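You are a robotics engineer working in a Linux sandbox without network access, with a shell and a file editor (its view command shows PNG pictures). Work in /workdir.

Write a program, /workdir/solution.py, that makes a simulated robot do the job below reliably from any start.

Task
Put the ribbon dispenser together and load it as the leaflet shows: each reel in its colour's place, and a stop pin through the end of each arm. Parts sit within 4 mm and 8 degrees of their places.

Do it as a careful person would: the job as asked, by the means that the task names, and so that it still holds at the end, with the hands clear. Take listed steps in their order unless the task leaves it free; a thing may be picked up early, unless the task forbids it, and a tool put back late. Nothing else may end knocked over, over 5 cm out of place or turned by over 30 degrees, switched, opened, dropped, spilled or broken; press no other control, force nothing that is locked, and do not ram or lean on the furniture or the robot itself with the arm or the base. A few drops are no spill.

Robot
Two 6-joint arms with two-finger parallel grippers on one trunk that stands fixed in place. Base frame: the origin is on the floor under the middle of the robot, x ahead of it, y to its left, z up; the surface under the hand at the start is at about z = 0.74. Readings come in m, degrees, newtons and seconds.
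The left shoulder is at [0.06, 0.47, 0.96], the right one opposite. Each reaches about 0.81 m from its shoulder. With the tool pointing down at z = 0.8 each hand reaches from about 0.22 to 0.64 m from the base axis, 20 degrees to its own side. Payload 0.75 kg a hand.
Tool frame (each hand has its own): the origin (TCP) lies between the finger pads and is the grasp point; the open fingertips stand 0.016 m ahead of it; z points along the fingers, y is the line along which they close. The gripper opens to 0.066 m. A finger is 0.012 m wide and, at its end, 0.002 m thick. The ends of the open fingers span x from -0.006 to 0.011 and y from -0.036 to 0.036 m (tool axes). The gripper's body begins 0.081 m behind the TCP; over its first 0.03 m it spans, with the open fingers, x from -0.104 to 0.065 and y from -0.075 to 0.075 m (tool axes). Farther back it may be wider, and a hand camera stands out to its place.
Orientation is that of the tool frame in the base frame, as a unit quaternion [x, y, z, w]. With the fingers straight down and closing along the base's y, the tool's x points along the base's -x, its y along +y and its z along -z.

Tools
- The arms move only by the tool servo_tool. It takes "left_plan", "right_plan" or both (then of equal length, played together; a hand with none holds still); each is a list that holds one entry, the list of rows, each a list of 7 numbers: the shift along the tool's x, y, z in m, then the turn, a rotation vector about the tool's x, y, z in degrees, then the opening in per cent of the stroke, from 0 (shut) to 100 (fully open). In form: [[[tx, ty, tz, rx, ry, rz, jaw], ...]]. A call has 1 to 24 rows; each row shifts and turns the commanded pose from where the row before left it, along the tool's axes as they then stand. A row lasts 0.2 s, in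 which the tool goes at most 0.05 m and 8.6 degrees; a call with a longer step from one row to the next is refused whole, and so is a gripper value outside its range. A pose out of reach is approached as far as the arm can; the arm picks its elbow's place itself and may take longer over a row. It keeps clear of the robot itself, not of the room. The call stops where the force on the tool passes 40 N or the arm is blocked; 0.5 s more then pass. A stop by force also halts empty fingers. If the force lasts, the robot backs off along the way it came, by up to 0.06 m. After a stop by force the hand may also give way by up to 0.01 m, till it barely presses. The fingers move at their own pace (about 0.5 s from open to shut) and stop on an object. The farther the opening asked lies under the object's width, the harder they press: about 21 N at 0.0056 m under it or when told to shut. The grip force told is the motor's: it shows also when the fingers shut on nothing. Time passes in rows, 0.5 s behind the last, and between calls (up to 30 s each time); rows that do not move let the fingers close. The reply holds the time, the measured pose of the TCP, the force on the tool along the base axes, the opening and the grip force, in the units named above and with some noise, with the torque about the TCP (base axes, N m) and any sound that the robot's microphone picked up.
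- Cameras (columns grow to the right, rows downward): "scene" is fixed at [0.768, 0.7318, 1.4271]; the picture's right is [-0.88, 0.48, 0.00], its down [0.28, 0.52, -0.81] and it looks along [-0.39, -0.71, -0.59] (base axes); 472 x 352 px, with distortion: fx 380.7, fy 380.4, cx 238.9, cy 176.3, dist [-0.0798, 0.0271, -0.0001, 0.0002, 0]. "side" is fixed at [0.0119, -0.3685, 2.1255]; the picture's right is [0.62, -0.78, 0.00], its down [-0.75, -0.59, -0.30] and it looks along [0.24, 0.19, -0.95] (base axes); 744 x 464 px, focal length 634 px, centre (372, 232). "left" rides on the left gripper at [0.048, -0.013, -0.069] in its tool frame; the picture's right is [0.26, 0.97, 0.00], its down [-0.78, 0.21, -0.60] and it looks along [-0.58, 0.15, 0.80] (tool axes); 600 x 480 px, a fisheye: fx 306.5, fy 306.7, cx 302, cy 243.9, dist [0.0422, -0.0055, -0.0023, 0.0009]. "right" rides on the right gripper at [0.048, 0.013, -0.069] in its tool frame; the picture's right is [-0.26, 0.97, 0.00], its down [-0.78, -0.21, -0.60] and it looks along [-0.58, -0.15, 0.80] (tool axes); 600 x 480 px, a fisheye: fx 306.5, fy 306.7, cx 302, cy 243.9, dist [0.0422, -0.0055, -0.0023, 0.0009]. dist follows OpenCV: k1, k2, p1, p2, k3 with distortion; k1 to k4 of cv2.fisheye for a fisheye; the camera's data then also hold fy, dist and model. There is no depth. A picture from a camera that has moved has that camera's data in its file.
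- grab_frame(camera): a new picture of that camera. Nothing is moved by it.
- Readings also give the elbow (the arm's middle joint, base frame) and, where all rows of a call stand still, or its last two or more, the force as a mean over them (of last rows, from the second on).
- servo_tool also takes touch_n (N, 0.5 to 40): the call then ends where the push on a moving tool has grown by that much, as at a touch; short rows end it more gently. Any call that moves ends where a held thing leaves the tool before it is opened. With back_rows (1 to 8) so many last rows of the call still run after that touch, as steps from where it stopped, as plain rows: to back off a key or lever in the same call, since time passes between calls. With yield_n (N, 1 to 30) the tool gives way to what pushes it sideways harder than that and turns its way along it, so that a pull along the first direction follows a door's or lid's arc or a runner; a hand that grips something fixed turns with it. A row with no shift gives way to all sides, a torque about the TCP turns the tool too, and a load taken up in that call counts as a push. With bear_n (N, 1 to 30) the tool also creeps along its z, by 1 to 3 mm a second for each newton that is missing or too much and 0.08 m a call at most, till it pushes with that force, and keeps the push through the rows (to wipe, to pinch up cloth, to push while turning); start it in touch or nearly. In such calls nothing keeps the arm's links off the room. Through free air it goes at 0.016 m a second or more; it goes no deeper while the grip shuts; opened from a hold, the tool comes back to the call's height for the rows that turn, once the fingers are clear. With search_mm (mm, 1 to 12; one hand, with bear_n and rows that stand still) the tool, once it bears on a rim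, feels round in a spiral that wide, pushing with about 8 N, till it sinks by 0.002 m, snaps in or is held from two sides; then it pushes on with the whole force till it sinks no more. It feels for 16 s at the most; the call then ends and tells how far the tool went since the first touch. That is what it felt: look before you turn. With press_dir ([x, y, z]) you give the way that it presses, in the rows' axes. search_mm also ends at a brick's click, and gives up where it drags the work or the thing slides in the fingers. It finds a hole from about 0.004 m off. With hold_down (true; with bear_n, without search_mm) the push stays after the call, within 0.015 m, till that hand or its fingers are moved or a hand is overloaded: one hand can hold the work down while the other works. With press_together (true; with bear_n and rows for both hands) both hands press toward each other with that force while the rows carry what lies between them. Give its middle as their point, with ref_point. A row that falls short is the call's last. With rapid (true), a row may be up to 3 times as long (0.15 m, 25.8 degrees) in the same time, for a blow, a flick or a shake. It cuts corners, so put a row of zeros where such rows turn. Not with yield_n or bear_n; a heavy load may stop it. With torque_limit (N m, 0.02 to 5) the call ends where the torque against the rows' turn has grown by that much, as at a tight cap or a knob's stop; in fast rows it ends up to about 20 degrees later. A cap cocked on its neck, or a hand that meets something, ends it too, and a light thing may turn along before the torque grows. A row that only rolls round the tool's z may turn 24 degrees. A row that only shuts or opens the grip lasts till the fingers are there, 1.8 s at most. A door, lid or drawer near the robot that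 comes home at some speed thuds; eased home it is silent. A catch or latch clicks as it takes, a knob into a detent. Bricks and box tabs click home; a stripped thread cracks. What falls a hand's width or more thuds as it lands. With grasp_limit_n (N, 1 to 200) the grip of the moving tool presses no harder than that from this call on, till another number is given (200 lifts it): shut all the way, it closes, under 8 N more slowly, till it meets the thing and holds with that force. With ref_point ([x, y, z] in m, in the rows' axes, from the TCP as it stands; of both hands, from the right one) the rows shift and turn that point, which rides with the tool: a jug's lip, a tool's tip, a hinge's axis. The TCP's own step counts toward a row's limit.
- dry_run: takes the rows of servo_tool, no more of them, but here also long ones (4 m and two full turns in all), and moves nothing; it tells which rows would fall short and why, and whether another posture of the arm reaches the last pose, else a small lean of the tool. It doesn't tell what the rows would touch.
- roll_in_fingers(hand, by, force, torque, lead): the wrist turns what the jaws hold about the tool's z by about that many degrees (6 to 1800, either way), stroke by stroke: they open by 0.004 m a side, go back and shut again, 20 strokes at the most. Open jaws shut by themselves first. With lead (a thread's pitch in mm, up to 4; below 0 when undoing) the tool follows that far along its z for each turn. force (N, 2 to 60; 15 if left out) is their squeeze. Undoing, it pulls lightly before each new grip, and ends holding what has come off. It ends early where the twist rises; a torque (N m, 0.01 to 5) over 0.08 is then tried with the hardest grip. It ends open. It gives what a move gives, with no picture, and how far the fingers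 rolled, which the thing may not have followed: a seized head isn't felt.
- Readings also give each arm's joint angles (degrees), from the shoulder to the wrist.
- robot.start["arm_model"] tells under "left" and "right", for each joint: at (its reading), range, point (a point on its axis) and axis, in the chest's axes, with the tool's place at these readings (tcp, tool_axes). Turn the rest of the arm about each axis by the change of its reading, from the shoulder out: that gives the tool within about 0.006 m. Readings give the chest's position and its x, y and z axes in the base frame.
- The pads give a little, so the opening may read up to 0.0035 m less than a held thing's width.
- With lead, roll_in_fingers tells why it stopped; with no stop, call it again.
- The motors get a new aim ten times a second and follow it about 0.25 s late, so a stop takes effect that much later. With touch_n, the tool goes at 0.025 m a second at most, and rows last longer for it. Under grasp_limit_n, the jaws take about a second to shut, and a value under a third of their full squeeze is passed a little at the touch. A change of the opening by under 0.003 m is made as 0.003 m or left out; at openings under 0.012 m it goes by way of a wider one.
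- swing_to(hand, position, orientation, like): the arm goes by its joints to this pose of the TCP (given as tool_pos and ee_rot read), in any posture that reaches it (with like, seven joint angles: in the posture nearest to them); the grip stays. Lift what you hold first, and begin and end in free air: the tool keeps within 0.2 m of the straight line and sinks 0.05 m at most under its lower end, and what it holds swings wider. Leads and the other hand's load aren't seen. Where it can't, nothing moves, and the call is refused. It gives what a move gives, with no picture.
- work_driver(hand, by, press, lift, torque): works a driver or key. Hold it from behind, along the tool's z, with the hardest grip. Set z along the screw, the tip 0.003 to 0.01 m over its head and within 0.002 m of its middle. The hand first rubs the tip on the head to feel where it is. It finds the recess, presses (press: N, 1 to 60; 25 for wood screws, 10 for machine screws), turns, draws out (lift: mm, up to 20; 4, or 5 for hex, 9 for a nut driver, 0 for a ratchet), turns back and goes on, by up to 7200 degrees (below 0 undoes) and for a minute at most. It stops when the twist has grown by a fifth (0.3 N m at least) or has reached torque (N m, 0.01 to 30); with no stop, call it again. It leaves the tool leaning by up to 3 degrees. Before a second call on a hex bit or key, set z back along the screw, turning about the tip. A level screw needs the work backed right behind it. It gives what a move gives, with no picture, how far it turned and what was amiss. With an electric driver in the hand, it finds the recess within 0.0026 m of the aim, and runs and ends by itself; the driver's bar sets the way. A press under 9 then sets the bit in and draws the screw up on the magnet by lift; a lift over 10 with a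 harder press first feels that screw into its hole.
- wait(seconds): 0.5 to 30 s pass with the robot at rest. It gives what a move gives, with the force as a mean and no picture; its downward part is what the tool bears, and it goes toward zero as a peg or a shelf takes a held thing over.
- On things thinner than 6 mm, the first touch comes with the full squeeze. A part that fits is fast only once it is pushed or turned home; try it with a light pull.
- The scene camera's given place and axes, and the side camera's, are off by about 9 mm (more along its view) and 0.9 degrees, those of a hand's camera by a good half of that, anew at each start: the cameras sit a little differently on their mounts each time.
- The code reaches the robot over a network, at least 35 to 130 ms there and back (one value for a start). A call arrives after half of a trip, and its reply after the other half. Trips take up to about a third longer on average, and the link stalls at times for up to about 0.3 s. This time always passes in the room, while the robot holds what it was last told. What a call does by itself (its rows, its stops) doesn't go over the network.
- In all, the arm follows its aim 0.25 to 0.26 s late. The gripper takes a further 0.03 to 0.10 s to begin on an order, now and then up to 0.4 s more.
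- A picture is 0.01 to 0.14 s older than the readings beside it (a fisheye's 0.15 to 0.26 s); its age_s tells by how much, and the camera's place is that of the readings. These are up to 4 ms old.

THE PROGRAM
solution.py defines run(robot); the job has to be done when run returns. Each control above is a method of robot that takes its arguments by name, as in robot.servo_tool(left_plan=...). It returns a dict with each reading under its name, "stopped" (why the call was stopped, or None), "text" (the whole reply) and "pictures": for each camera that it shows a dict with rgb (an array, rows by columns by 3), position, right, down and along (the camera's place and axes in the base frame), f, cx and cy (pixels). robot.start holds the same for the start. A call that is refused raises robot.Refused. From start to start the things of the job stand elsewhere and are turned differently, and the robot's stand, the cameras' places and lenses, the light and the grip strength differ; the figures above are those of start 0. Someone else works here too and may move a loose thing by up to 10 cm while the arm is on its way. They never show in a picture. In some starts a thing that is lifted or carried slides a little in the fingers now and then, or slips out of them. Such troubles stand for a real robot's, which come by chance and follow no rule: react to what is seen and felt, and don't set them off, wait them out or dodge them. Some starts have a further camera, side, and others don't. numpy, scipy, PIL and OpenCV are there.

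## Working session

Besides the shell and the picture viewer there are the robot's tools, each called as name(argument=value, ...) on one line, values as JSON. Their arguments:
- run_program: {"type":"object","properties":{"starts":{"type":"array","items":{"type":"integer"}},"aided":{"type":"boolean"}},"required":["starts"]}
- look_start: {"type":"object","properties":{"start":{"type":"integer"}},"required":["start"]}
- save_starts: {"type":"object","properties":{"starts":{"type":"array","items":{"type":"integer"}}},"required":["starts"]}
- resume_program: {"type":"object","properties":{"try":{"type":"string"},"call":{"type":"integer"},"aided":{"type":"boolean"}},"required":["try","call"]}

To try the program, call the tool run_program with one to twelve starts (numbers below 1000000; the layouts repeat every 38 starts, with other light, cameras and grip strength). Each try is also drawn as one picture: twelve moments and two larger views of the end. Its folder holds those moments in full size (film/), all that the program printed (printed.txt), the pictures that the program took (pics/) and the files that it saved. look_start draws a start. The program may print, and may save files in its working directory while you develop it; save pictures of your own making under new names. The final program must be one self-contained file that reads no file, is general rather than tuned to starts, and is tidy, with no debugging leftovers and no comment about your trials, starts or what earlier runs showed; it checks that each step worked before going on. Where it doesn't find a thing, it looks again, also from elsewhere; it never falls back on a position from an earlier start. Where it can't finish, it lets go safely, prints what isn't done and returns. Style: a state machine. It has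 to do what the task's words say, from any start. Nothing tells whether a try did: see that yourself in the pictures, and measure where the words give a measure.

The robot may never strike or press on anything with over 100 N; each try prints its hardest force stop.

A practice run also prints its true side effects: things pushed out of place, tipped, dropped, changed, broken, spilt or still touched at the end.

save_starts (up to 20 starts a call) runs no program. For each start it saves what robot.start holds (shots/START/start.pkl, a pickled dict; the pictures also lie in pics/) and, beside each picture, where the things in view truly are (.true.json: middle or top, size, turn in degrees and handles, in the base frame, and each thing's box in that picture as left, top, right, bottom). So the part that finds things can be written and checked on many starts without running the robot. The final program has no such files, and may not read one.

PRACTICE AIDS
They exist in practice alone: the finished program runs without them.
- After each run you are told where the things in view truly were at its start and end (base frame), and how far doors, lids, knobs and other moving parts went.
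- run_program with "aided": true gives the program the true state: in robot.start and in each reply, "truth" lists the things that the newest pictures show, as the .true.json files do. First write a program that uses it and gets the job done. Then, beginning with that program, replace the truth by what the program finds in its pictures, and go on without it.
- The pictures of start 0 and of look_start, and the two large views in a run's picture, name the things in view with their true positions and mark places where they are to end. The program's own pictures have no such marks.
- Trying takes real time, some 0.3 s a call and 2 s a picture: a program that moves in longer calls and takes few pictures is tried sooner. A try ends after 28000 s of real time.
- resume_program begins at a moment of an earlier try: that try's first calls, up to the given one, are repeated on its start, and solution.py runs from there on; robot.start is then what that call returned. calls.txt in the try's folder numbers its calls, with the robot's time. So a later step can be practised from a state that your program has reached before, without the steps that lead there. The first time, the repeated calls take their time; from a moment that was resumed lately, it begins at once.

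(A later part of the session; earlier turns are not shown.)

```bash
cd /workdir && cat exp_j.py && cat tj.py && grep -n "LIGHT_GRIP\|FULL_GRIP" src/*.py && python3 -c "import solution" && tail -5 solution.py
```

```text
FORCE=60; COUNT=480; LOW,HIGH=[-2,-1,-0.6],[2,1,2.0]
def run(robot):
    job=load(robot); arm=job.arms['right']; hold=job.hold_for_pin(); rnd=np.random.default_rng(2); n=0
    class Stop(Exception): pass
    got={}
    def c(self,hand,part,h):
        got['T']=inverse(self.world.pose(part))@arm.pose; raise Stop
    Job.close_on=c
    def pins():
        pic=job.rig.robot.grab_frame(camera='right'); return sorted([(t['centre'],t['tilt']) for t in pic['truth'] if 'pin' in t['name']],key=lambda t:t[0][1])
    bias=None
    for idx in range(4):
        name='first pin'; part=job.part(name)
        for other in PINS[1:]: job.scene.named[other].lost=True
        def reset():
            arm.opening=0.03; arm.glide(raised(arm.pose,0.04),free=False); arm.anchor(); P=pins()
            here=job.where(name)[:3,3]; c,t=min(P,key=lambda p:norm(np.array(p[0])[:2]+bias-here[:2]))
            job.world.put(part,None,standing(*(np.array(c[:2])+bias),BOARD_TOP),spread([1.5,1.5,0.5],0.3))
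            arm.glide(raised(job.where(name)@spin@hold,0.05)); job.glance('right',name)
            arm.glide(raised(job.where(name)@spin@hold,0.02)); return t
        if bias is None:
            try: job.close_on('right',part,job.reach_for(name,['right'],[hold],0.03)[1])
            except Stop: pass
            bias=job.where(name)[:2,3]-pins()[0][0][:2]; log('EXP bias',bias)
            spin=turn(Z*rad(round(deg(bearing(got['T'][:3,2])-bearing(hold[:3,2]))/10)*10))
        else:
            arm.glide(raised(arm.pose,0.04),free=False)
            job.world.put(part,None,shift(0.05*Y)@job.where(name),spread([1.5,1.5,0.5],0.3)); arm.glide(raised(job.where(name)@spin@hold,0.02))
        def close(off,force):
            T=job.where(name)@spin@shift(np.array(off)*MM)@hold
            arm.glide(T,step=0.005)
            try: arm.settle(T,mm=1.0,degrees=3,tries=3)
            except Trouble: pass
            p0=arm.pose; r=inverse(job.where(name)@spin)@p0@inverse(hold)
            arm.grip(0,force); w=arm.width
            if force<20: arm.grip(0,200)
            d=tp(inverse(p0)@arm.pose)[:3]; w2=arm.width
            arm.grip(0.03); return tp(r)[:3],w,w2,d
        stuck=False
        while not stuck and n<COUNT:
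            reset()
            for k in range(12):
                r,w,w2,d=close(rnd.uniform(LOW,HIGH),FORCE); n+=1; tilt=''
                if w2>0.0114 or w2<0.01 or norm(d)>2.6: tilt=reset()
                log('EXP',n,name,r,'w',w,w2,'moved',d,tilt)
                if tilt and tilt>3:
                    log('EXP WEDGED')
                    for dz in (-4,-6,-6):
                        out=close([0,0,dz],200); tilt=reset(); log('EXP   deep',*out,tilt)
                        if tilt<=3: break
                    else: stuck=True
                    break
        if n>=COUNT: break
    flush()
import re,sys,numpy as np
np.set_printoptions(suppress=True,precision=2,linewidth=200)
R=[]; L=[l for l in open(f'runs/{sys.argv[1]}/log.txt') if l.startswith('EXP')]
for i,l in enumerate(L):
    m=re.match(r'EXP (\d+) .*? \[(.*?)\] w (\S+) (\S+) moved \[(.*?)\] ?(\d*)',l)
    if m:
        R.append([int(m[1]),*map(float,m[2].split()),float(m[4])*1000,*map(float,m[5].split()),int(m[6] or -1)])
        if m[6]: print(l.rstrip())
    else: print(l.rstrip())
R=np.array(R); print(len(R),R[:,1:4].mean(0),R[:,1:4].std(0)); print(np.histogram(R[:,3],np.arange(-6,5)))
print('moved mean',R[:,5:8].mean(0).round(2),'sd',R[:,5:8].std(0).round(2),'p95',np.percentile(np.abs(R[:,5:8]),95,axis=0),'max',np.abs(R[:,5:8]).max(0))
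src/f_motion.py:76:RUN_UP, LIGHT_GRIP, FULL_GRIP = 0.012, 6, 200
src/f_motion.py:307:    def grip(self, opening, force=FULL_GRIP):
src/g_job.py:606:    def close_on(self, hand, part, hold, force=FULL_GRIP):
src/g_job.py:784:        self.close_on('right', self.part(name), hold, LIGHT_GRIP)
                        if tilt<=3: break
                    else: stuck=True
                    break
        if n>=COUNT: break
    flush()
```

```bash
cd /workdir && wc -l src/*.py && cat src/g_job.py
```

```text
   212 src/a_geometry.py
   190 src/b_shapes.py
   213 src/c_vision.py
   197 src/d_world.py
   408 src/e_finding.py
   349 src/f_motion.py
   875 src/g_job.py
    83 src/z_dev.py
  2527 total


# ---------------------------------------------------------------- the job

# The leaflet's steps after the upright: the part, its rod, the side as seen from the front, and how many
# reels lie between it and the plate.
STEPS = [('cream', 'upper', -1, 0), ('teal', 'upper', 1, 0),
         ('pink', 'upper', -1, 1), ('brown', 'upper', 1, 1),
         ('first pin', 'upper', -1, 2), ('second pin', 'upper', 1, 2),
         ('yellow', 'lower', -1, 0), ('green', 'lower', 1, 0),
         ('orange', 'lower', -1, 1), ('blue', 'lower', 1, 1),
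         ('red', 'lower', -1, 2), ('purple', 'lower', 1, 2),
         ('third pin', 'lower', -1, 3), ('fourth pin', 'lower', 1, 3)]
HAND_FOR = {-1: 'left', 1: 'right'}
DOWN = frame(0 * Z, -Z, Y)
# Where the left hand looks from (x, y, z, tilt, yaw); the right hand's poses mirror these.
LOOKOUTS = [(0.30, 0.30, 1.03, -10, 0), (0.45, 0.32, 1.02, -15, 15), (0.50, 0.22, 1.02, -5, -50),
            (0.38, 0.08, 1.02, -10, -10)]
PARK = (0.25, 0.42, 1.05, 0, -20)


def lookout(hand, x, y, z, tilt, yaw):
    return standing(x, SIDE[hand] * y, z, SIDE[hand] * rad(yaw)) @ turn(-Y * rad(tilt)) @ DOWN


def leaning(position, lean, toward, roll=0.0):
    """A tool pose that points down, leaning toward a heading; without roll, its camera is underneath."""
    return standing(*position, toward) @ turn(-Y * lean) @ DOWN @ turn(Z * roll)


def reel_hold(tilt=rad(30)):
    """The tool's pose on a reel: across it, tilted; at 30 degrees its camera looks down the bore."""
    return leaning([0, 0, 0.001], tilt, 0, np.pi) @ shift([-0.004, 0, -0.010])


def pin_hold(lean, height, offset=0.005):
    """The tool's pose on a pin: its fingertips end at a height on the head, and its camera sees the shaft.

    The pin's axis passes the fingertips at an offset along the tool's x."""
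    return leaning([0, 0, height], lean, 0) @ shift([-offset, 0, -0.016])


def upright_hold(lean, roll):
    """The tool's pose on the upright: astride its plate, leaning from the front."""
    return leaning(UPRIGHT_GRIP, lean, np.pi / 2, roll) @ shift(-0.004 * X)


REEL_HOLD = reel_hold()
UPRIGHT_GRIP = np.array([0, 0.004, 0.070])
SLOT_CORNER, TENON_CORNER = np.array([-PLATE_HALF, -0.03, 0]), np.array([-PLATE_HALF, -0.03, -TENON_DEPTH])
TENON_TILT = 9, 11
# The holds on a part that lies on its side, the best first. Those from right above only serve to lay it elsewhere.
SIDE_HOLDS = {REEL: [reel_hold(tilt) for tilt in rad([42, 50, 58, 75, 90])],
              PIN: [pin_hold(lean, 0.010) @ shift(0.003 * (lean > 1) * Z) for lean in rad([45, 49, 72, 90])]}


def slant(part):
    """The angle between the fingers and the axis of the part that they hold."""
    return angle_between(part.pose[:3, 2], -Z)


def release_opening(part):
    return min(STROKE, part.shape.girth + 0.03)


def tenon_pose(mm, sideways=0, forward=0):
    """The upright's pose on the foot, with its tenon's corner some mm from the slot's and tilted by some degrees."""
    corner = SLOT_CORNER + np.array(mm) * MM
    return shift(corner) @ turn(rad([forward, -sideways, 0])) @ shift(-TENON_CORNER)


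def backed(T, distance):
    return T @ shift(-distance * Z)


def raised(T, distance):
    return shift(distance * Z) @ T


def slide(start, end):
    """The poses of a flat thing that is first shifted and then turned."""
    middle = standing(*end[:3, 3], yaw_of(start))
    return line(start, middle, 0.012) + line(middle, end, 0.012, rad(5))


def probe(attempt, pitch):
    """Where to try next after some misses: twice in the middle, then along a spiral round it."""
    return pitch * np.sqrt(max(attempt - 1, 0)) * heading(2.4 * attempt)


def choose(options, merit, complaint):
    """The option of the highest merit; options that can't be done have a merit of minus infinity."""
    merits = [merit(*option) for option in options]
    if max(merits, default=-np.inf) == -np.inf:
        raise Trouble(complaint)
    return options[int(np.argmax(merits))]


class Job:
    """The state machine. Each state is a method that gives the name of the next, or raises Trouble."""

    def __init__(self, robot):
        self.world = World()
        self.rig, self.scene = Rig(robot, self.world), Scene(self.world)
        self.arms, self.state, self.site, self.step = self.rig.arms, 'survey', None, 0
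        self.placed, self.visits, self.failures = set(), Counter(), Counter()
        self.dip = 3.3

    def advance(self):
        """Runs the present state. A state that is entered too often for one step ends the job."""
        state, ending = self.state, self.state in ('give_up', 'finish')
        self.visits[self.step, state] += 1
        if self.visits[self.step, state] > (3 if ending else 40 if state in ('decide', 'recover') else 10):
            self.state = {'give_up': 'finish', 'finish': None}.get(state, 'give_up')
            return
        try:
            self.state = getattr(self, state)()
        except Trouble as trouble:
            log('TROUBLE', state, self.step, trouble)
            print(f'In the state {state}: {trouble}.')
            self.failures[self.step, state] += 1
            for part in self.rig.slipped():
                self.lose(part)
            self.state = state if ending else 'put_down' if self.failures[self.step, state] % 4 == 0 else 'recover'

    # ------------------------------------------------------------ what comes next

    def undone(self):
        """The parts that are not in their places yet."""
        return [name for name in ['upright'] + [step[0] for step in STEPS] if name not in self.placed]

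    def missing(self):
        """The parts that are still needed and whose place is not known."""
        names = ['left board', 'right board'] * (self.site is None) + ['foot', 'upright'] + self.undone()
        return [name for name in names if not self.scene.known(name)]

    def holder(self, part):
        return next((hand for hand in SIDE if part.parent is self.world.tool[hand]), None)

    def decide(self):
        if self.site is None and all(self.scene.known(hand + ' board') for hand in SIDE):
            self.lay_out()
        if self.missing():
            return 'search'
        upright = self.part('upright')
        if upright.parent is not self.part('foot'):
            return 'seat_upright' if self.holder(upright) else 'place_foot'
        self.placed.add('upright')
        if not self.undone():
            return 'inspect'
        self.step = [step[0] for step in STEPS].index(self.undone()[0])
        name, _, side, _ = STEPS[self.step]
        part = self.part(name)
        if part.parent is None:
            return 'take_pin' if part.shape is PIN else 'take_reel'
        if part.parent is upright:
            return 'press_pin' if part.shape is PIN else 'push_reel'
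        if slant(part) > rad(65):
            return 'put_down'
        return 'fit_pin' if part.shape is PIN else 'thread_reel' if self.holder(part) == HAND_FOR[side] else 'hand_over'

    def lose(self, part):
        """Takes in that a part has left the fingers: it is sought in its place if it was nearly there, else below."""
        parent = self.scene.named['foot' if part.shape is UPRIGHT else 'upright']
        point = self.world.pose(part, parent)[:3, 3]
        out = min(abs(point[0]), self.rod_end())
        place = {UPRIGHT: np.eye(4), PIN: self.socket(), REEL: self.on_rod(out)}[part.shape]
        if norm(point - place[:3, 3]) < (0.004 if part.shape is REEL else 0.025):
            self.world.put(part, parent, place, spread([0.4, 0.4, 3 if part.shape.round else 0.4], [1, 1, 0.1]))
        else:
            self.world.put(part, None, standing(*self.world.pose(part)[:2, 3], TABLE), spread(1, 1))
        part.lost = True

    def recover(self):
        for arm in self.arms.values():
            arm.leave()
        return 'decide'

    def put_down(self):
        for hand, arm in self.arms.items():
            arm.leave()
            if self.world.load(hand) is not None:
                self.set_down(hand)
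        return 'decide'

    def set_down(self, hand):
        """Puts what a hand holds on a free spot of its board, turned so that it can be taken in a good hold.

        A reel that is held from the side is laid on its side, and so is a pin, as flat as the hand has room for."""
        arm, part, board = self.arms[hand], self.world.load(hand), self.where(hand + ' board')
        room = Room(self.world, hand, release_opening(part))
        if part.shape is UPRIGHT:
            tilts, again = [0], self.seating_hold()
        elif part.shape is REEL and slant(part) < rad(53):
            tilts, again = [0], REEL_HOLD
        else:
            tilts, again = [90] if part.shape is REEL else [90, 75, 65, 55], SIDE_HOLDS[part.shape][0]
        rests = [part.shape.resting(turn(Y * rad(tilt))) for tilt in tilts]

        def merit(spot, k):
            down, later = spot @ rests[k] @ inverse(part.pose), spot @ rests[0] @ again
            ease = self.ease(hand, raised(down, 0.05), down, raised(later, 0.05), later)
            if ease == -np.inf or room.gap(arm.reach(down)) < -0.001:
                return -np.inf
            gap = min(0.014, *(room.gap(arm.reach(raised(T, 0.015))) for T in (down, later)))
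            return ease + 100 * gap - abs(arm.reach(down)[5]) / 50 - 0.2 * k

        places = itertools.product(np.linspace(-0.1, 0.1, 6), (-0.07, -0.035, 0.035, 0.07), rad(np.arange(0, 360, 20)))
        options = [(board @ standing(x, y, 0, spin), k) for x, y, spin in places for k in range(len(rests))]
        spot, k = choose(options, merit, 'there is no free spot')

        def over(height):
            return raised(spot @ rests[k] @ inverse(part.pose), height)

        log('set down', part.name, tilts[k], tp(spot))
        arm.travel(over(0.04))
        self.glance(hand, part.name)
        arm.mark_exit(Z)
        arm.glide(over(0.008))
        arm.settle(over(0.008), mm=3, degrees=1.5)
        arm.glide(over(0), step=0.002, free=False)
        self.let_go(hand, spot @ rests[0])

    def let_go(self, hand, place):
        """Opens a hand whose load rests at a place, and lifts it clear."""
        arm, part = self.arms[hand], self.world.load(hand)
        self.world.put(part, None, place, spread(0.5, [0.3, 0.3, 0.1]) + sliding(place, part.shape, 4, 3))
        arm.grip(release_opening(part))
        arm.mark_exit(Z, 0.05)
        arm.leave()

    def give_up(self):
        self.put_down()
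        return 'finish'

    def finish(self):
        for hand in SIDE:
            self.park(hand)

    # ------------------------------------------------------------ looking

    def part(self, name):
        if not self.scene.known(name):
            raise Trouble(f'the {name} has not been found')
        return self.scene.named[name]

    def where(self, name):
        return self.world.pose(self.part(name))

    def glance(self, hand, *names):
        """Takes a picture and follows what it shows. Gives those of the named parts that it does not show."""
        view = self.rig.view(hand)
        self.scene.outcome = {}
        parts = [self.part(name) for name in names]
        unseen = [part for part in parts if not self.scene.refit(view, part)]
        self.scene.follow(view)
        return unseen

    def look(self, hand, *names):
        """Checks that the named parts are where they should be. One that isn't, and isn't held, has to be sought."""
        for part in self.glance(hand, *names):
            sought = part.parent if part.shape is UPRIGHT and part.parent in self.world.parts else part
            sought.lost = self.holder(part) is None
            raise Trouble(f'the {part.name} does not show where it should be')

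    def stir(self, pressed=False):
        """Takes in that the foot may have been shoved, and that the upright may rock in it, more so while pressed."""
        foot, upright = self.part('foot'), self.part('upright')
        self.world.loosen(foot, sliding(foot.pose, FOOT, 2, 1))
        if upright.parent is foot:
            self.world.put(upright, foot, np.eye(4), spread(0.15, [0.2, 1.2 if pressed else 0.4, 0.15]))

    def park(self, hand):
        arm, T = self.arms[hand], lookout(hand, *PARK)
        if norm((arm.pose - T)[:3, 3]) > 0.03:
            arm.travel(T)

    def vantage(self, hand, points, side, distance):
        """A tool pose in which a hand's camera sees some points well, from about the given side, or None."""
        mount, room, target = self.world.camera[hand].pose, Room(self.world, hand, STROKE), np.mean(points, axis=0)
        sight = inverse(frame(mount[:3, 3], [-0.2, 0.1 * SIDE[hand], 1], Y))
        options = []
        for swing, rise, roll, further in itertools.product(rad(np.arange(-60, 61, 15)), rad([-15, 0, 12, 25, 40]),
                                                            rad([0, 45, -45, 180]), (0, 0.04, 0.09)):
            camera = leaning(target, angle_between(side, Z) - rise, bearing(-side) + swing, roll)
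            options.append((-abs(swing) / 2 - abs(rise) - (rise < 0) - abs(roll) / 20 - 6 * further,
                            backed(camera, distance + further) @ sight))
        for _, T in sorted(options, key=lambda option: -option[0] - self.ease(hand, option[1])):
            joints = self.world.joints_for(hand, T, rad(5))
            if joints is not None and room.gap(joints) > 0.025:
                screens = self.world.screens(hand, camera=T @ mount)
                if not screens.hide(apply(inverse(T @ mount), points)).any():
                    return T

    def watch(self, hand, points, side, distance=0.15):
        T = self.vantage(hand, points, side, distance)
        if T is None:
            raise Trouble(f'the {hand} camera has no place to look from')
        self.arms[hand].opening = STROKE
        self.arms[hand].travel(T)

    def ease(self, hand, *poses):
        """How far the arm stays from its limits in some poses, up to a comfortable margin."""
        joints = [self.world.joints_for(hand, T, rad(5)) for T in poses]
        if any(q is None for q in joints) or np.abs(np.diff(joints, axis=0)).max(initial=0) > rad(200):
            return -np.inf
        return min(rad(25), *map(leeway, joints))

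    def survey(self):
        self.park('right')
        views = []
        for hand in SIDE:
            for place, opening in zip(LOOKOUTS, (STROKE, STROKE, STROKE, 0.03)):
                self.arms[hand].opening = opening
                self.arms[hand].travel(lookout(hand, *place))
                views.append(self.rig.view(hand))
                self.world.observe_fingers(views[-1])
                self.scene.scan(views[-1])
            self.park(hand)
        self.scene.review(views)
        self.rig.take(self.rig.reply)
        return 'decide'

    def search(self):
        """Looks for a missing part from above: where it was last seen or its like are, then farther and farther off."""
< truncated lines 335-555 >
...   bear(at([0, 0, -depth]), [0, 0, -force])
            _, _, height, tilt = measure()
            if height < -19.2 or tilt > 3.5 or height > -2.5:
                break
        if height > -18.5:
            raise Trouble('the tenon does not go home')
        bear(at([0, 0, -20]), [0, 0, -5])
        self.world.put(upright, foot, np.eye(4), spread(0.15, 0.2))
        arm.grip(0.04)
        arm.mark_exit(-arm.pose[:3, 2], 0.06)
        arm.leave()
        self.stir()
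        self.look('right', 'upright')
        return 'decide'

    # ------------------------------------------------------------ picking up

    def reach_for(self, name, hands, holds, opening):
        """Puts open fingers round a reel or a pin. Gives the hand and the hold, the first of each that will do."""
        part, up, faces = self.part(name), self.where(name)[:3, 2], [np.eye(4)]
        up = up * np.sign(up[2])
        if up[2] < 0.45:
            up, holds = Z, SIDE_HOLDS[part.shape]
        if part.shape is REEL:
            faces.append(turn(np.pi * X))
        rooms = {hand: Room(self.world, hand, opening, ignore=[part], alone=True) for hand in hands}

        def merit(hand, k, turned):
            poses = [shift(height * up) @ self.where(name) @ turned @ holds[k] for height in (0.05, 0.012, 0)]
            ease = self.ease(hand, *poses) if poses[0][2, 2] < -0.2 else -np.inf
            if ease == -np.inf:
                return ease
            path = [self.arms[hand].reach(T) for T in poses]
            gaps = [rooms[hand].gap(joints) for joints in path]
            cost = 2 * hands.index(hand) + 0.5 * k + 0.05 * abs(path[-1][5]) + (up is Z) * abs(poses[0][2, 1])
            ease += np.interp(min(gaps[:2]), [0, 0.009, 0.015], [-5, 0, 0.25]) - cost
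            return ease if min(gaps) > (0.002 if part.shape is REEL else 0) else -np.inf

        def grasp(height):
            return shift(height * up) @ self.where(name) @ turned @ holds[k]

        turns = [face @ turn(Z * spin) for face in faces for spin in rad(np.arange(0, 360, 10))]
        options = list(itertools.product(hands, range(len(holds)), turns))
        try:
            hand, k, turned = choose(options, merit, f'the {name} is out of reach')
        except Trouble:
            part.lost = True
            raise
        arm = self.arms[hand]
        self.park(OTHER[hand])
        arm.opening = opening
        arm.travel(grasp(0.05))
        arm.mark_exit(up, -0.01)
        self.look(hand, name)
        arm.glide(grasp(0.022))
        arm.settle(grasp(0.022), mm=2.5, degrees=3)
        arm.glide(grasp(0), step=0.005)
        arm.settle(grasp(0), mm=[1.2, 2, 1.2] if part.shape is REEL else 1.0, degrees=3, tries=5)
        return hand, holds[k]

    def close_on(self, hand, part, hold, force=FULL_GRIP):
        arm = self.arms[hand]
        opening = arm.opening
        arm.grip(0, force)
        if not -0.005 < arm.width - part.shape.girth < 0.002:
            arm.grip(opening)
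            part.lost = part.parent is None
            raise Trouble(f'the fingers missed the {part.name}')
        self.world.put(part, arm.tool, inverse(hold), spread(2, [2, 2, 0.1 if part.shape.round else 1]))

    # ------------------------------------------------------------ the reels

    def on_rod(self, out):
        """A frame on the present step's rod, in the upright's frame: some way out, z outward, y level."""
        _, rod, side, _ = STEPS[self.step]
        return frame([side * out, *RODS[rod][:2]], side * X, side * Y)

    def rod_end(self):
        return RODS[STEPS[self.step][1]][3]

    def reel_home(self):
        """How far out on its rod the middle of the present step's reel belongs."""
        return PLATE_HALF + (STEPS[self.step][3] + 0.5) * REEL_WIDTH

    def take_reel(self):
        name, _, side, _ = STEPS[self.step]
        first = -side if self.failures[self.step, 'take_reel'] % 3 == 2 else side
        hand, hold = self.reach_for(name, [HAND_FOR[first], HAND_FOR[-first]], [REEL_HOLD, reel_hold(rad(42))], STROKE)
        self.close_on(hand, self.part(name), hold)
        self.arms[hand].leave()
        self.look(hand, name)
        log('in hand', name, tp(hold @ self.part(name).pose), self.arms[hand].width)
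        return 'decide'

    def hand_over(self):
        """Passes a reel to the hand on its rod's side, which takes it from behind, a quarter turn further round."""
        name, _, side, _ = STEPS[self.step]
        reel, hand = self.part(name), HAND_FOR[side]
        taker, giver = self.arms[hand], self.arms[OTHER[hand]]
        options = []
        for x, spin, quarter in itertools.product((0.04, 0.08, 0.12), rad(np.arange(-90, 91, 15)), (1, -1)):
            place = frame([self.site[0, 3] + x, 0, 0.97], -SIDE[hand] * Y, SIDE[hand] * X) @ turn(Z * spin)
            options.append((place, turn(np.pi * Y) @ turn(Z * quarter * np.pi / 2) @ REEL_HOLD))

        def merit(place, hold):
            given, taken = place @ inverse(reel.pose), place @ hold
            return (min(self.ease(giver.hand, given), self.ease(hand, place @ shift(-0.05 * Z) @ hold, taken))
                    - 0.2 * (given[2, 2] + taken[2, 2]))

        place, hold = choose(options, merit, 'the hands can not meet')
        self.park(hand)
        giver.travel(place @ inverse(reel.pose))
        taker.opening = STROKE
        taker.travel(self.where(name) @ shift(-0.05 * Z) @ hold)
        taker.mark_exit(-place[:3, 2])
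        self.look(hand, name)
        taker.glide(self.where(name) @ shift(-0.022 * Z) @ hold)
        taker.settle(self.where(name) @ shift(-0.022 * Z) @ hold, mm=2, degrees=3)
        taker.glide(self.where(name) @ hold, step=0.005)
        taker.settle(self.where(name) @ hold, mm=1.5, degrees=3, tries=3)
        self.close_on(hand, reel, REEL_HOLD)
        taker.way_out = None
        giver.mark_exit(place[:3, 2], 0.05)
        giver.grip(STROKE)
        self.park(giver.hand)
        self.look(hand, name)
        log('in hand', tp(REEL_HOLD @ reel.pose))
        return 'thread_reel'

    def thread_reel(self):
        """Lines the reel up with its rod and slides it on as far as the hand can."""
        name, _, side, _ = STEPS[self.step]
        reel, upright, hand = self.part(name), self.part('upright'), HAND_FOR[side]
        arm, start = self.arms[hand], self.rod_end() + REEL_WIDTH / 2

        def at(out, aside=0 * Z):
            return self.where('upright') @ self.on_rod(out) @ shift(aside) @ inverse(reel.pose)

        def out():
            self.look(hand, name, 'upright')
            return side * self.world.pose(reel, upright)[0, 3]

        self.park(OTHER[hand])
        arm.travel(raised(at(start + 0.025), 0.07))
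        out()
        arm.glide(at(start + 0.018))
        outward = side * self.where('upright')[:3, 0]
        arm.mark_exit(outward)
        for short in arm.line_up(lambda n: at(start + 0.003, probe(n, 0.0004)), -outward, reel.pose[:3, 3], 0.6, out):
            arm.run(0, short + 0.011)
            self.stir(pressed=True)
            reached = out()
            log('tried', tp(inverse(self.on_rod(start)) @ self.world.pose(reel, upright)))
            if reached < start - 0.004:
                break
            self.stir()
        else:
            raise Trouble(f'the {name} does not go onto its rod')
        arm.glide(at(max(self.reel_home() - 0.001, self.rod_end() - 0.06)), step=0.005, free=False)
        self.stir(pressed=True)
        self.world.put(reel, upright, self.on_rod(out()), spread([0.4, 0.4, 1.5], [1, 1, 0.1]))
        arm.grip(STROKE)
        arm.mark_exit(unit(2 * outward + Z), 0.045)
        arm.leave()
        self.stir()
        self.look(hand, 'upright', name)
        return 'push_reel'

    def push_reel(self):
        """Pushes a reel that is not home along its rod, with the fingertips on either side of the rod."""
        name, _, side, _ = STEPS[self.step]
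        reel, upright, hand = self.part(name), self.part('upright'), HAND_FOR[side]
        arm, home, out = self.arms[hand], self.reel_home(), side * reel.pose[0, 3]

        def at(out):
            return (self.where('upright') @ self.on_rod(out + REEL_WIDTH / 2) @ leaning(0 * Z, rad(50), 0, np.pi)
                    @ shift([0.001, 0, -0.016]))

        log('home?', round(home * 1000, 1), round(out * 1000, 1))
        if out < home + 0.002:
            self.placed.add(name)
            return 'decide'
        self.park(OTHER[hand])
        arm.opening = STROKE
        arm.travel(at(out + 0.025))
        arm.mark_exit(side * self.where('upright')[:3, 0], home - out + 0.005)
        arm.grip(0.026)
        arm.glide(at(home - 0.002), step=0.004, free=False)
        self.stir()
        self.world.put(reel, upright, self.on_rod(home), spread([0.4, 0.4, 2.5], [1, 1, 0.1]))
        arm.leave()
        self.look(hand, 'upright', name)
        return 'push_reel'

    # ------------------------------------------------------------ the pins

    def socket(self):
        """The mouth of the present step's hole in the upright's frame; z points up and x to the robot's left."""
        _, rod, side, _ = STEPS[self.step]
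        y, z, hole, _ = RODS[rod]
        return standing(side * hole, y, z + ROD_RADIUS, np.pi)

    def pin_tip(self):
        """Where the tip of the present step's pin is, from the mouth of its hole."""
        pin = self.world.pose(self.part(STEPS[self.step][0]), self.part('upright'))
        return apply(inverse(self.socket()) @ pin, -PIN_SHAFT * Z)

    def pin_home(self):
        return self.pin_tip()[2] < 0.003 - PIN_SHAFT

    def watch_socket(self, hand, distance):
        points = apply(self.where('upright') @ self.socket(), [[0.008 * SIDE[hand], 0, z] for z in (0.002, 0.03)])
        self.watch(hand, points, unit([-0.3, SIDE[hand], 0.6]), distance)

    def hold_for_pin(self):
        """Only the right hand reaches the pins. At a right end its fingertips have to pass down the last reel's face;
        for a left end it leans over the reels and holds the pin high up."""
        home, side = self.where('upright') @ self.socket(), STEPS[self.step][2]

        def merit(lean, hold):
            return self.ease('right', raised(home @ hold, 0.04), home @ hold) - 0.6 * lean

        if side > 0:
            options = [(lean, pin_hold(lean, 0.007, 0.003)) for lean in rad([25, 30])]
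        else:
            options = [(lean, pin_hold(lean, 0.010)) for lean in rad([28, 32, 36, 40, 44])]
        return choose(options, merit, 'the hole is out of reach')[1]

    def take_pin(self):
        """Draws the pin out with a light grip, as a hard one can wedge it askew in the board.

        After a failure it is first pinched low down, which may right it."""
        name, arm = STEPS[self.step][0], self.arms['right']
        if self.failures[self.step, 'take_pin']:
            self.reach_for(name, ['right'], [pin_hold(rad(28), 0.006)], 0.03)
            arm.grip(0)
            arm.grip(0.03)
        _, hold = self.reach_for(name, ['right'], [self.hold_for_pin()], 0.03)
        self.close_on('right', self.part(name), hold, LIGHT_GRIP)
        arm.leave()
        arm.grip(0)
        self.look('right', name)
        log('in hand', name, tp(hold @ self.part(name).pose), arm.width)
        return 'decide'

    def fit_pin(self):
        """Lowers the pin onto its hole, changing the aim after each miss, and lets it go when it is in.

        The aim lies a little toward the rod's end: that way the upright rocks, and so gives way to the pin.
        A tip that has only caught in the mouth of the hole gets a second push."""
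        name, _, side, _ = STEPS[self.step]
        arm, pin, upright, socket = self.arms['right'], self.part(name), self.part('upright'), self.socket()

        def at(aside, height):
            return self.where('upright') @ socket @ shift(aside + (height + PIN_SHAFT) * Z) @ inverse(pin.pose)

        def tip():
            if side < 0:
                self.glance('right', name)
            self.look(HAND_FOR[side], 'upright', name)
            return self.pin_tip()

        def push(start, end):
            arm.run(start, end)
            self.stir(pressed=True)
            return tip()

        self.park('left')
        arm.travel(at(0 * Z, 0.025))
        if side < 0:
            self.watch_socket('left', 0.12)
        tip()
        arm.mark_exit(Z)
        outward, point = -0.0004 * side * X, apply(pin.pose, -PIN_SHAFT * Z)
        for short in arm.line_up(lambda n: at(outward + probe(n, 0.00025), 0.0025), -Z, point, 0.35, tip):
            reached = push(0, short + 0.006)
            if -0.0017 <= reached[2] < -0.0004:
                log('caught', (reached * 1000).round(2))
                reached = push(short + 0.006, short + 0.009)
            log('tried', (reached * 1000).round(2))
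            if reached[2] < -0.0017 and norm(reached[:2]) < 0.002:
                break
            self.stir()
        else:
            raise Trouble(f'the {name} does not go into its hole')
        deepest = -0.012 if side > 0 else -0.0065
        for _ in range(4):
            arm.glide(at(0 * Z, max(reached[2] - 0.005, deepest)), step=0.002, free=False)
            self.stir(pressed=True)
            reached = tip()
            log('sunk', (reached * 1000).round(2), tp(inverse(socket) @ self.world.pose(pin, upright))[3:5], tp(upright.pose)[4])
            if reached[2] < 0.65 * deepest:
                break
        if reached[2] > -0.003 or norm(reached[:2]) > 0.002:
            raise Trouble(f'the {name} has stuck')
        self.world.put(pin, upright, socket, spread([0.3, 0.3, 3], [1, 1, 0.1]))
        arm.grip(0.024)
        arm.mark_exit(unit(0.75 * Z - arm.pose[:3, 2]), 0.033)
        arm.leave()
        self.stir()
        tip()
        return 'press_pin'

    def press_pin(self):
        """Presses with the shut fingers on the head of a pin that has not dropped home."""
        name, _, side, _ = STEPS[self.step]
        if self.pin_home():
            self.placed.add(name)
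            return 'decide'
        arm, pin, hold = self.arms['right'], self.part(name), self.hold_for_pin()
        tips = np.array([0.007, 0, 0.016])
        home = self.where('upright') @ self.socket() @ shift(PIN_HEAD * Z - apply(hold, tips)) @ hold
        self.park('left')
        arm.opening = 0.0
        arm.travel(raised(home, 0.025))
        arm.mark_exit(Z)
        arm.bear(home, -3 * Z, tips)
        self.stir()
        self.world.put(pin, self.part('upright'), self.socket(), spread([0.3, 0.3, 3], [1, 1, 0.1]))
        self.park(OTHER[HAND_FOR[side]])
        self.watch_socket(HAND_FOR[side], 0.16)
        self.look(HAND_FOR[side], 'upright', name)
        return 'press_pin'


def run(robot):
    job = Job(robot)
    while job.state is not None:
        job.advance()
    print('Not in place: ' + ', '.join(job.undone()) + '.' if job.undone() else 'The dispenser is built and loaded.')
```

resume_program(try="067_start2017", call=236, aided=true)

```text
start 2017: the program ran to its end; ended at 2809 s after 2621 calls; force stops 0; side effects: none; picture: runs/078_start2017/film.png
truly, at the start (base frame, m): dispenser foot middle [0.454, 0.007, 0.754], turned -118.0 degrees; dispenser upright middle [0.502, 0.342, 0.81], turned -90.0 degrees; ribbon reel middle [0.392, 0.428, 0.77], turned -90.0 degrees; ribbon reel middle [0.307, -0.371, 0.77], turned -90.0 degrees; ribbon reel middle [0.344, 0.348, 0.77], turned -140.0 degrees; ribbon reel middle [0.391, -0.371, 0.771], turned -90.0 degrees; ribbon reel middle [0.308, 0.256, 0.77], turned -90.0 degrees; ribbon reel middle [0.307, -0.199, 0.77], turned -90.0 degrees; ribbon reel middle [0.308, 0.428, 0.77], turned -90.0 degrees; ribbon reel middle [0.392, 0.256, 0.77], turned -90.0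 degrees; ribbon reel middle [0.331, -0.283, 0.77], turned -29.0 degrees; ribbon reel middle [0.391, -0.199, 0.77], turned -90.0 degrees; stop pin middle [0.53, -0.21, 0.761], turned -90.0 degrees; stop pin middle [0.53, -0.26, 0.761], turned -90.0 degrees; stop pin middle [0.53, -0.31, 0.761], turned -90.0 degrees; stop pin middle [0.53, -0.36, 0.761], turned -90.0 degrees
truly, at the end (base frame, m): dispenser foot middle [0.358, 0.006, 0.754], turned -94.0 degrees; dispenser upright middle [0.358, 0.006, 0.814], turned -94.0 degrees; ribbon reel middle [0.392, 0.428, 0.77], turned -90.0 degrees; ribbon reel middle [0.344, -0.343, 0.77], turned -67.0 degrees; ribbon reel middle [0.344, 0.348, 0.77], turned -140.0 degrees; ribbon reel middle [0.394, -0.288, 0.77], turned -51.0 degrees; ribbon reel middle [0.308, 0.256, 0.77], turned -90.0 degrees; ribbon reel middle [0.394, -0.211, 0.77], turned -97.0 degrees; ribbon reel middle [0.409, 0.025, 0.855], turned 176.0 degrees; ribbon reel middle [0.411, 0.05, 0.855], turned 176.0 degrees; ribbon reel middle [0.407, -0.019, 0.855], turned -3.0 degrees; ribbon reel middle [0.405, -0.044, 0.855], turned -3.0 degrees; stop pin middle [0.529, -0.185, 0.761], turned -98.0 degrees; stop pin middle [0.531, -0.235, 0.761], turned -75.0 degrees; stop pin middle [0.526, -0.295, 0.761], turned 19.0 degrees; stop pin middle [0.551, -0.348, 0.761], turned -58.0 degrees
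```

```bash
cd /workdir && python3 tj.py 078_start2017 | tail -40; sed -n 295,349p src/f_motion.py
```

```text
EXP 162 first pin [0.75 0.84 0.42] w 0.0 0.0 moved [ 5.24  2.1  -1.79] 0
EXP 256 first pin [-0.55 -1.11  0.97] w 0.0122 0.0122 moved [-1.13  0.1  -1.56] 0
EXP 395 first pin [-1.03 -0.64  1.73] w 0.0115 0.0115 moved [-1.88  0.72 -0.76] 2
EXP 396 first pin [ 1.76  0.4  -0.18] w 0.0122 0.0122 moved [0.59 1.27 0.2 ] 1
EXP 397 first pin [ 1.23 -0.36  0.63] w 0.0115 0.0115 moved [-0.66 -0.87  0.15] 3
EXP 404 first pin [0.4  0.16 1.29] w 0.0119 0.0119 moved [1.46 1.06 0.49] 2
EXP 405 first pin [-1.84 -1.07  1.64] w 0.0 0.0 moved [ 4.85  2.19 -2.07] 12
EXP WEDGED
EXP   deep [-2.44 -0.03 -5.23] 0.0 0.0 [-8.7  -0.17  0.23] 1
EXP 410 first pin [-3.14  0.2  -0.06] w 0.0115 0.0115 moved [-2.7   0.37 -0.23] 1
EXP 420 first pin [2.26 0.17 1.01] w 0.0115 0.0115 moved [-0.45 -0.55 -0.75] 0
EXP 425 first pin [-1.28  0.58 -0.18] w 0.0115 0.0115 moved [ 0.3  -0.04 -0.65] 0
EXP 426 first pin [ 0.07  1.08 -0.45] w 0.0119 0.0119 moved [-0.5  -0.14  0.77] 0
EXP 427 first pin [ 0.49 -0.05  2.14] w 0.0115 0.0115 moved [ 0.5   0.03 -0.05] 0
EXP 429 first pin [-0.66 -1.91 -1.09] w 0.0115 0.0115 moved [ 0.75  0.66 -0.78] 1
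EXP 430 first pin [ 2.16 -0.06  1.  ] w 0.0115 0.0115 moved [ 0.58  0.25 -0.19] 1
EXP 434 first pin [1.3  1.21 1.31] w 0.0122 0.0122 moved [-1.66 -0.5   0.67] 0
EXP 435 first pin [1.23 0.13 1.81] w 0.0115 0.0115 moved [-0.51  0.56  0.54] 0
EXP 436 first pin [0.58 0.18 0.16] w 0.0115 0.0115 moved [ 0.37 -0.11 -0.52] 0
EXP 438 first pin [1.07 0.67 2.3 ] w 0.0119 0.0119 moved [ 0.   -0.64 -0.77] 1
EXP 441 first pin [-1.19 -1.06 -0.33] w 0.0115 0.0115 moved [-0.18 -0.06  0.09] 1
EXP 442 first pin [2.54 0.35 0.42] w 0.0115 0.0115 moved [-0.38 -0.13  0.58] 1
EXP 443 first pin [-1.77 -0.06  0.83] w 0.0115 0.0115 moved [ 2.95 -0.19  0.59] 1
EXP 445 first pin [2.08 0.18 0.58] w 0.0119 0.0119 moved [ 0.58 -0.15 -0.66] 1
EXP 446 first pin [ 1.73  0.38 -0.97] w 0.0115 0.0115 moved [ 0.48  0.14 -0.06] 1
EXP 447 first pin [-1.27  0.99 -0.33] w 0.0115 0.0115 moved [-0.57 -0.16  0.95] 0
EXP 449 first pin [-0.44 -0.76  1.92] w 0.0119 0.0119 moved [-0.96 -0.13 -0.74] 0
EXP 450 first pin [ 0.8  -1.12  1.3 ] w 0.0115 0.0115 moved [-0.27 -0.78  0.57] 2
EXP 452 first pin [ 0.91 -0.63 -1.22] w 0.0115 0.0115 moved [ 0.93  0.26 -0.28] 1
EXP 461 first pin [ 0.82 -1.13  0.65] w 0.0115 0.0115 moved [-1.02 -1.22  1.39] 1
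EXP 469 first pin [0.17 1.37 1.71] w 0.0115 0.0115 moved [ 1.15  0.31 -1.65] 1
EXP 475 first pin [ 2.44 -0.02  1.31] w 0.0 0.0 moved [-5.67 -0.69  1.52] 1
EXP 478 first pin [-0.44  0.42  0.08] w 0.0115 0.0115 moved [-0.71 -0.34  1.02] 0
EXP 482 first pin [-1.17  1.51  1.74] w 0.0115 0.0115 moved [-2.21 -0.23 -0.28] 1
EXP 485 first pin [0.37 0.08 1.38] w 0.0112 0.0112 moved [ 2.22  0.88 -1.55] 1
EXP 486 first pin [0.87 0.9  1.03] w 0.0115 0.0115 moved [-1.14  0.72  1.46] 0
EXP 487 first pin [-0.34  0.54  2.5 ] w 0.0119 0.0119 moved [0.05 1.35 0.67] 1
489 [0.06 0.03 0.74] [1.31 0.81 0.95]
(array([  0,   0,   0,   0,  15,  97, 185, 148,  42,   2]), array([-6, -5, -4, -3, -2, -1,  0,  1,  2,  3,  4]))
moved mean [-0.04  0.   -0.03] sd [0.81 0.55 0.61] p95 [1.32 1.04 1.12] max [5.67 3.08 5.29]
            self.run(-RUN_UP, 0)
            aim = aim + max(1 / (landing + 1), 0.3) * np.clip(apply(T - self.pose, point), -0.005, 0.005)
            look()
            miss = apply(target(hits) - self.pose, point)
            log('    lined', (miss * 1000).round(2), (aim * 1000).round(2))
            if norm(np.cross(miss, way)) < mm * MM * (1 + 0.2 * misses) and abs(miss @ way) < 0.003:
                hits, misses = hits + 1, -1
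                yield miss @ way
            misses += 1
            if misses > 12 or hits > 9:
                return

    def grip(self, opening, force=FULL_GRIP):
        self.opening = float(np.clip(opening, 0, STROKE))
        self.send([self.command], grasp_limit_n=force)


class Rig:
    """The robot's controls, with every reply passed on to the estimate."""

    def __init__(self, robot, world):
        self.robot, self.world = robot, world
        self.take(robot.start)
        self.arms = {hand: Arm(self, hand) for hand in SIDE}

    def take(self, reply):
        self.reply = reply
        for hand in SIDE:
            self.world.track(hand, read_joints(reply, hand), reply[hand + '_gripper_width'])

    def call(self, tool, **arguments):
        try:
            self.take(getattr(self.robot, tool)(**arguments))
        except self.robot.Refused as refusal:
            raise Refusal(f'the robot refused a call: {refusal}')
        return self.reply

    def slipped(self):
        """The parts that should be in a hand whose fingers have shut."""
        loads = [(self.world.load(hand), arm.width) for hand, arm in self.arms.items()]
        return [part for part, width in loads if part is not None and width < 0.4 * part.shape.girth]

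    def check_loads(self):
        for part in self.slipped():
            raise Trouble(f'the {part.name} has slipped out of the fingers')

    def view(self, hand):
        """A picture from a hand's camera, taken when the arms are at rest."""
        self.call('wait', seconds=0.5)
        self.check_loads()
        picture = self.robot.grab_frame(camera=hand)['pictures'][hand]
        chain = self.world.chain[hand]
        view = View(picture, hand, chain.joints, chain.width)
        self.world.begin(view)
        return view
```

```bash
cd /workdir && ls runs | tail -40 | tr '\n' ' '; for r in 073 074 075 076; do if [ -f runs/${r}_start2017/log.txt ]; then echo "== $r"; python3 tj.py ${r}_start2017 | grep -v "w 0.011[0-9] 0.011" | tail -14; fi; done; echo == 078;  python3 tj.py 078_start2017 | head -12
```

```text
063_start2008 063_start2009 063_start2010 064_start2003 065_start413 066_start404 067_start2011 067_start2012 067_start2013 067_start2014 067_start2015 067_start2016 067_start2017 067_start2018 067_start2019 067_start2020 067_start2021 067_start2022 068_start2017 069_start2017 070_start2017 071_start2017 072_start2017 073_start2017 074_start2017 075_start2017 076_start2017 077_start2023 077_start2024 077_start2025 077_start2026 077_start2027 077_start2028 077_start2029 077_start2030 077_start2031 077_start2032 077_start2033 077_start2034 078_start2017 == 073
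EXP WEDGED
246 [-1.74 -0.35 -2.19] [1.43 1.55 1.66]
(array([ 3, 26, 63, 53, 43, 28, 19,  8,  3,  0]), array([-6, -5, -4, -3, -2, -1,  0,  1,  2,  3,  4]))
moved mean [-0.26  0.21 -0.15] sd [0.8  0.69 0.56] p95 [1.56 1.37 1.04] max [2.38 3.8  2.39]
== 074
EXP bias [-0.   -0.01]
EXP 161 first pin [0.7  0.38 1.81] w 0.0 0.0 moved [-5.21  4.84 -6.83] 0
EXP 245 first pin [1.05 1.19 0.83] w 0.0108 0.0108 moved [-2.52 -1.93  0.5 ] 0
EXP WEDGED
EXP   deep [-0.32  0.43 -3.71] 0.0119 0.0119 [1.51 0.06 0.91] 3
324 [ 0.01  0.02 -0.06] [1.28 0.83 1.29]
(array([ 0,  0,  0, 19, 69, 72, 81, 71, 12,  0]), array([-6, -5, -4, -3, -2, -1,  0,  1,  2,  3,  4]))
moved mean [-0.08  0.05 -0.04] sd [0.6  0.57 0.57] p95 [1.14 1.02 0.94] max [5.21 4.84 6.83]
== 075
EXP 182 first pin [ 0.96 -1.56  0.78] w 0.0122 0.0108 moved [ 2.61  0.77 -1.58] 0
EXP 200 first pin [-0.04  0.35  1.3 ] w 0.0119 0.0108 moved [-2.49  0.47 -0.96] 0
EXP 276 first pin [ 0.93 -0.12  1.12] w 0.0119 0.0108 moved [ 2.58 -0.36  0.46] 0
EXP 278 first pin [ 0.36 -1.16  0.61] w 0.0119 0.0108 moved [-1.97  1.76  0.04] 0
EXP 324 first pin [-1.37 -1.95  0.03] w 0.0122 0.0112 moved [ 1.48  0.13 -2.48] 0
EXP 335 first pin [-0.5  -1.33  0.73] w 0.0112 0.0108 moved [ 0.98 -0.34 -2.41] 0
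EXP 350 first pin [1.3  0.33 0.17] w 0.0119 0.0108 moved [ 2.7  -0.16  0.64] 0
EXP 408 first pin [ 0.13 -0.33  0.39] w 0.0115 0.0108 moved [-1.36  0.89 -2.15] 0
EXP 449 first pin [-0.52  0.52  2.33] w 0.0119 0.0108 moved [-3.06  0.66 -0.52] 0
EXP 465 first pin [1.14 0.47 0.06] w 0.0122 0.0108 moved [ 2.92 -0.57  0.59] 0
EXP 480 first pin [ 0.62 -0.19 -0.42] w 0.0115 0.0108 moved [-1.99  1.81 -1.68] 0
480 [0.05 0.05 0.72] [1.32 0.83 0.92]
(array([  0,   0,   0,   0,  10, 103, 171, 153,  43,   0]), array([-6, -5, -4, -3, -2, -1,  0,  1,  2,  3,  4]))
moved mean [-0.09  0.04 -0.1 ] sd [1.15 0.7  0.82] p95 [2.48 1.41 1.57] max [3.5  2.21 2.48]
== 076
== 078
EXP bias [-0.   -0.01]
EXP 61 first pin [ 2.08  1.3  -0.44] w 0.0115 0.0115 moved [-0.02 -1.35  2.39] 0
EXP 78 first pin [ 0.21 -1.26 -0.37] w 0.0122 0.0122 moved [ 3.84 -2.19  1.7 ] 17
EXP WEDGED
EXP   deep [ 0.49  0.06 -3.76] 0.0119 0.0119 [ 0.65 -1.42  2.09] 17
EXP   deep [ 1.09  0.9  -6.03] 0.0119 0.0119 [-0.37 -1.68  1.06] 13
EXP   deep [-0.47  0.43 -6.61] 0.0119 0.0119 [-1.51  0.36  1.12] 11
EXP 96 first pin [-0.01 -1.02  0.48] w 0.0115 0.0115 moved [-1.35 -1.72 -0.55] 0
EXP 125 first pin [-0.98 -1.19  0.99] w 0.0119 0.0119 moved [ 2.52 -0.37  0.45] 0
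EXP 127 first pin [-0.82  1.31  1.21] w 0.0115 0.0115 moved [ 3.1  -2.47  4.3 ] 0
EXP 138 first pin [-1.37 -0.15  1.21] w 0.0 0.0 moved [-5.11  3.08 -5.29] 0
EXP 162 first pin [0.75 0.84 0.42] w 0.0 0.0 moved [ 5.24  2.1  -1.79] 0Traceback (most recent call last):
  File "/workdir/tj.py", line 10, in <module>
    R=np.array(R); print(len(R),R[:,1:4].mean(0),R[:,1:4].std(0)); print(np.histogram(R[:,3],np.arange(-6,5)))
                                ~^^^^^^^
IndexError: too many indices for array: array is 1-dimensional, but 2 were indexed
```

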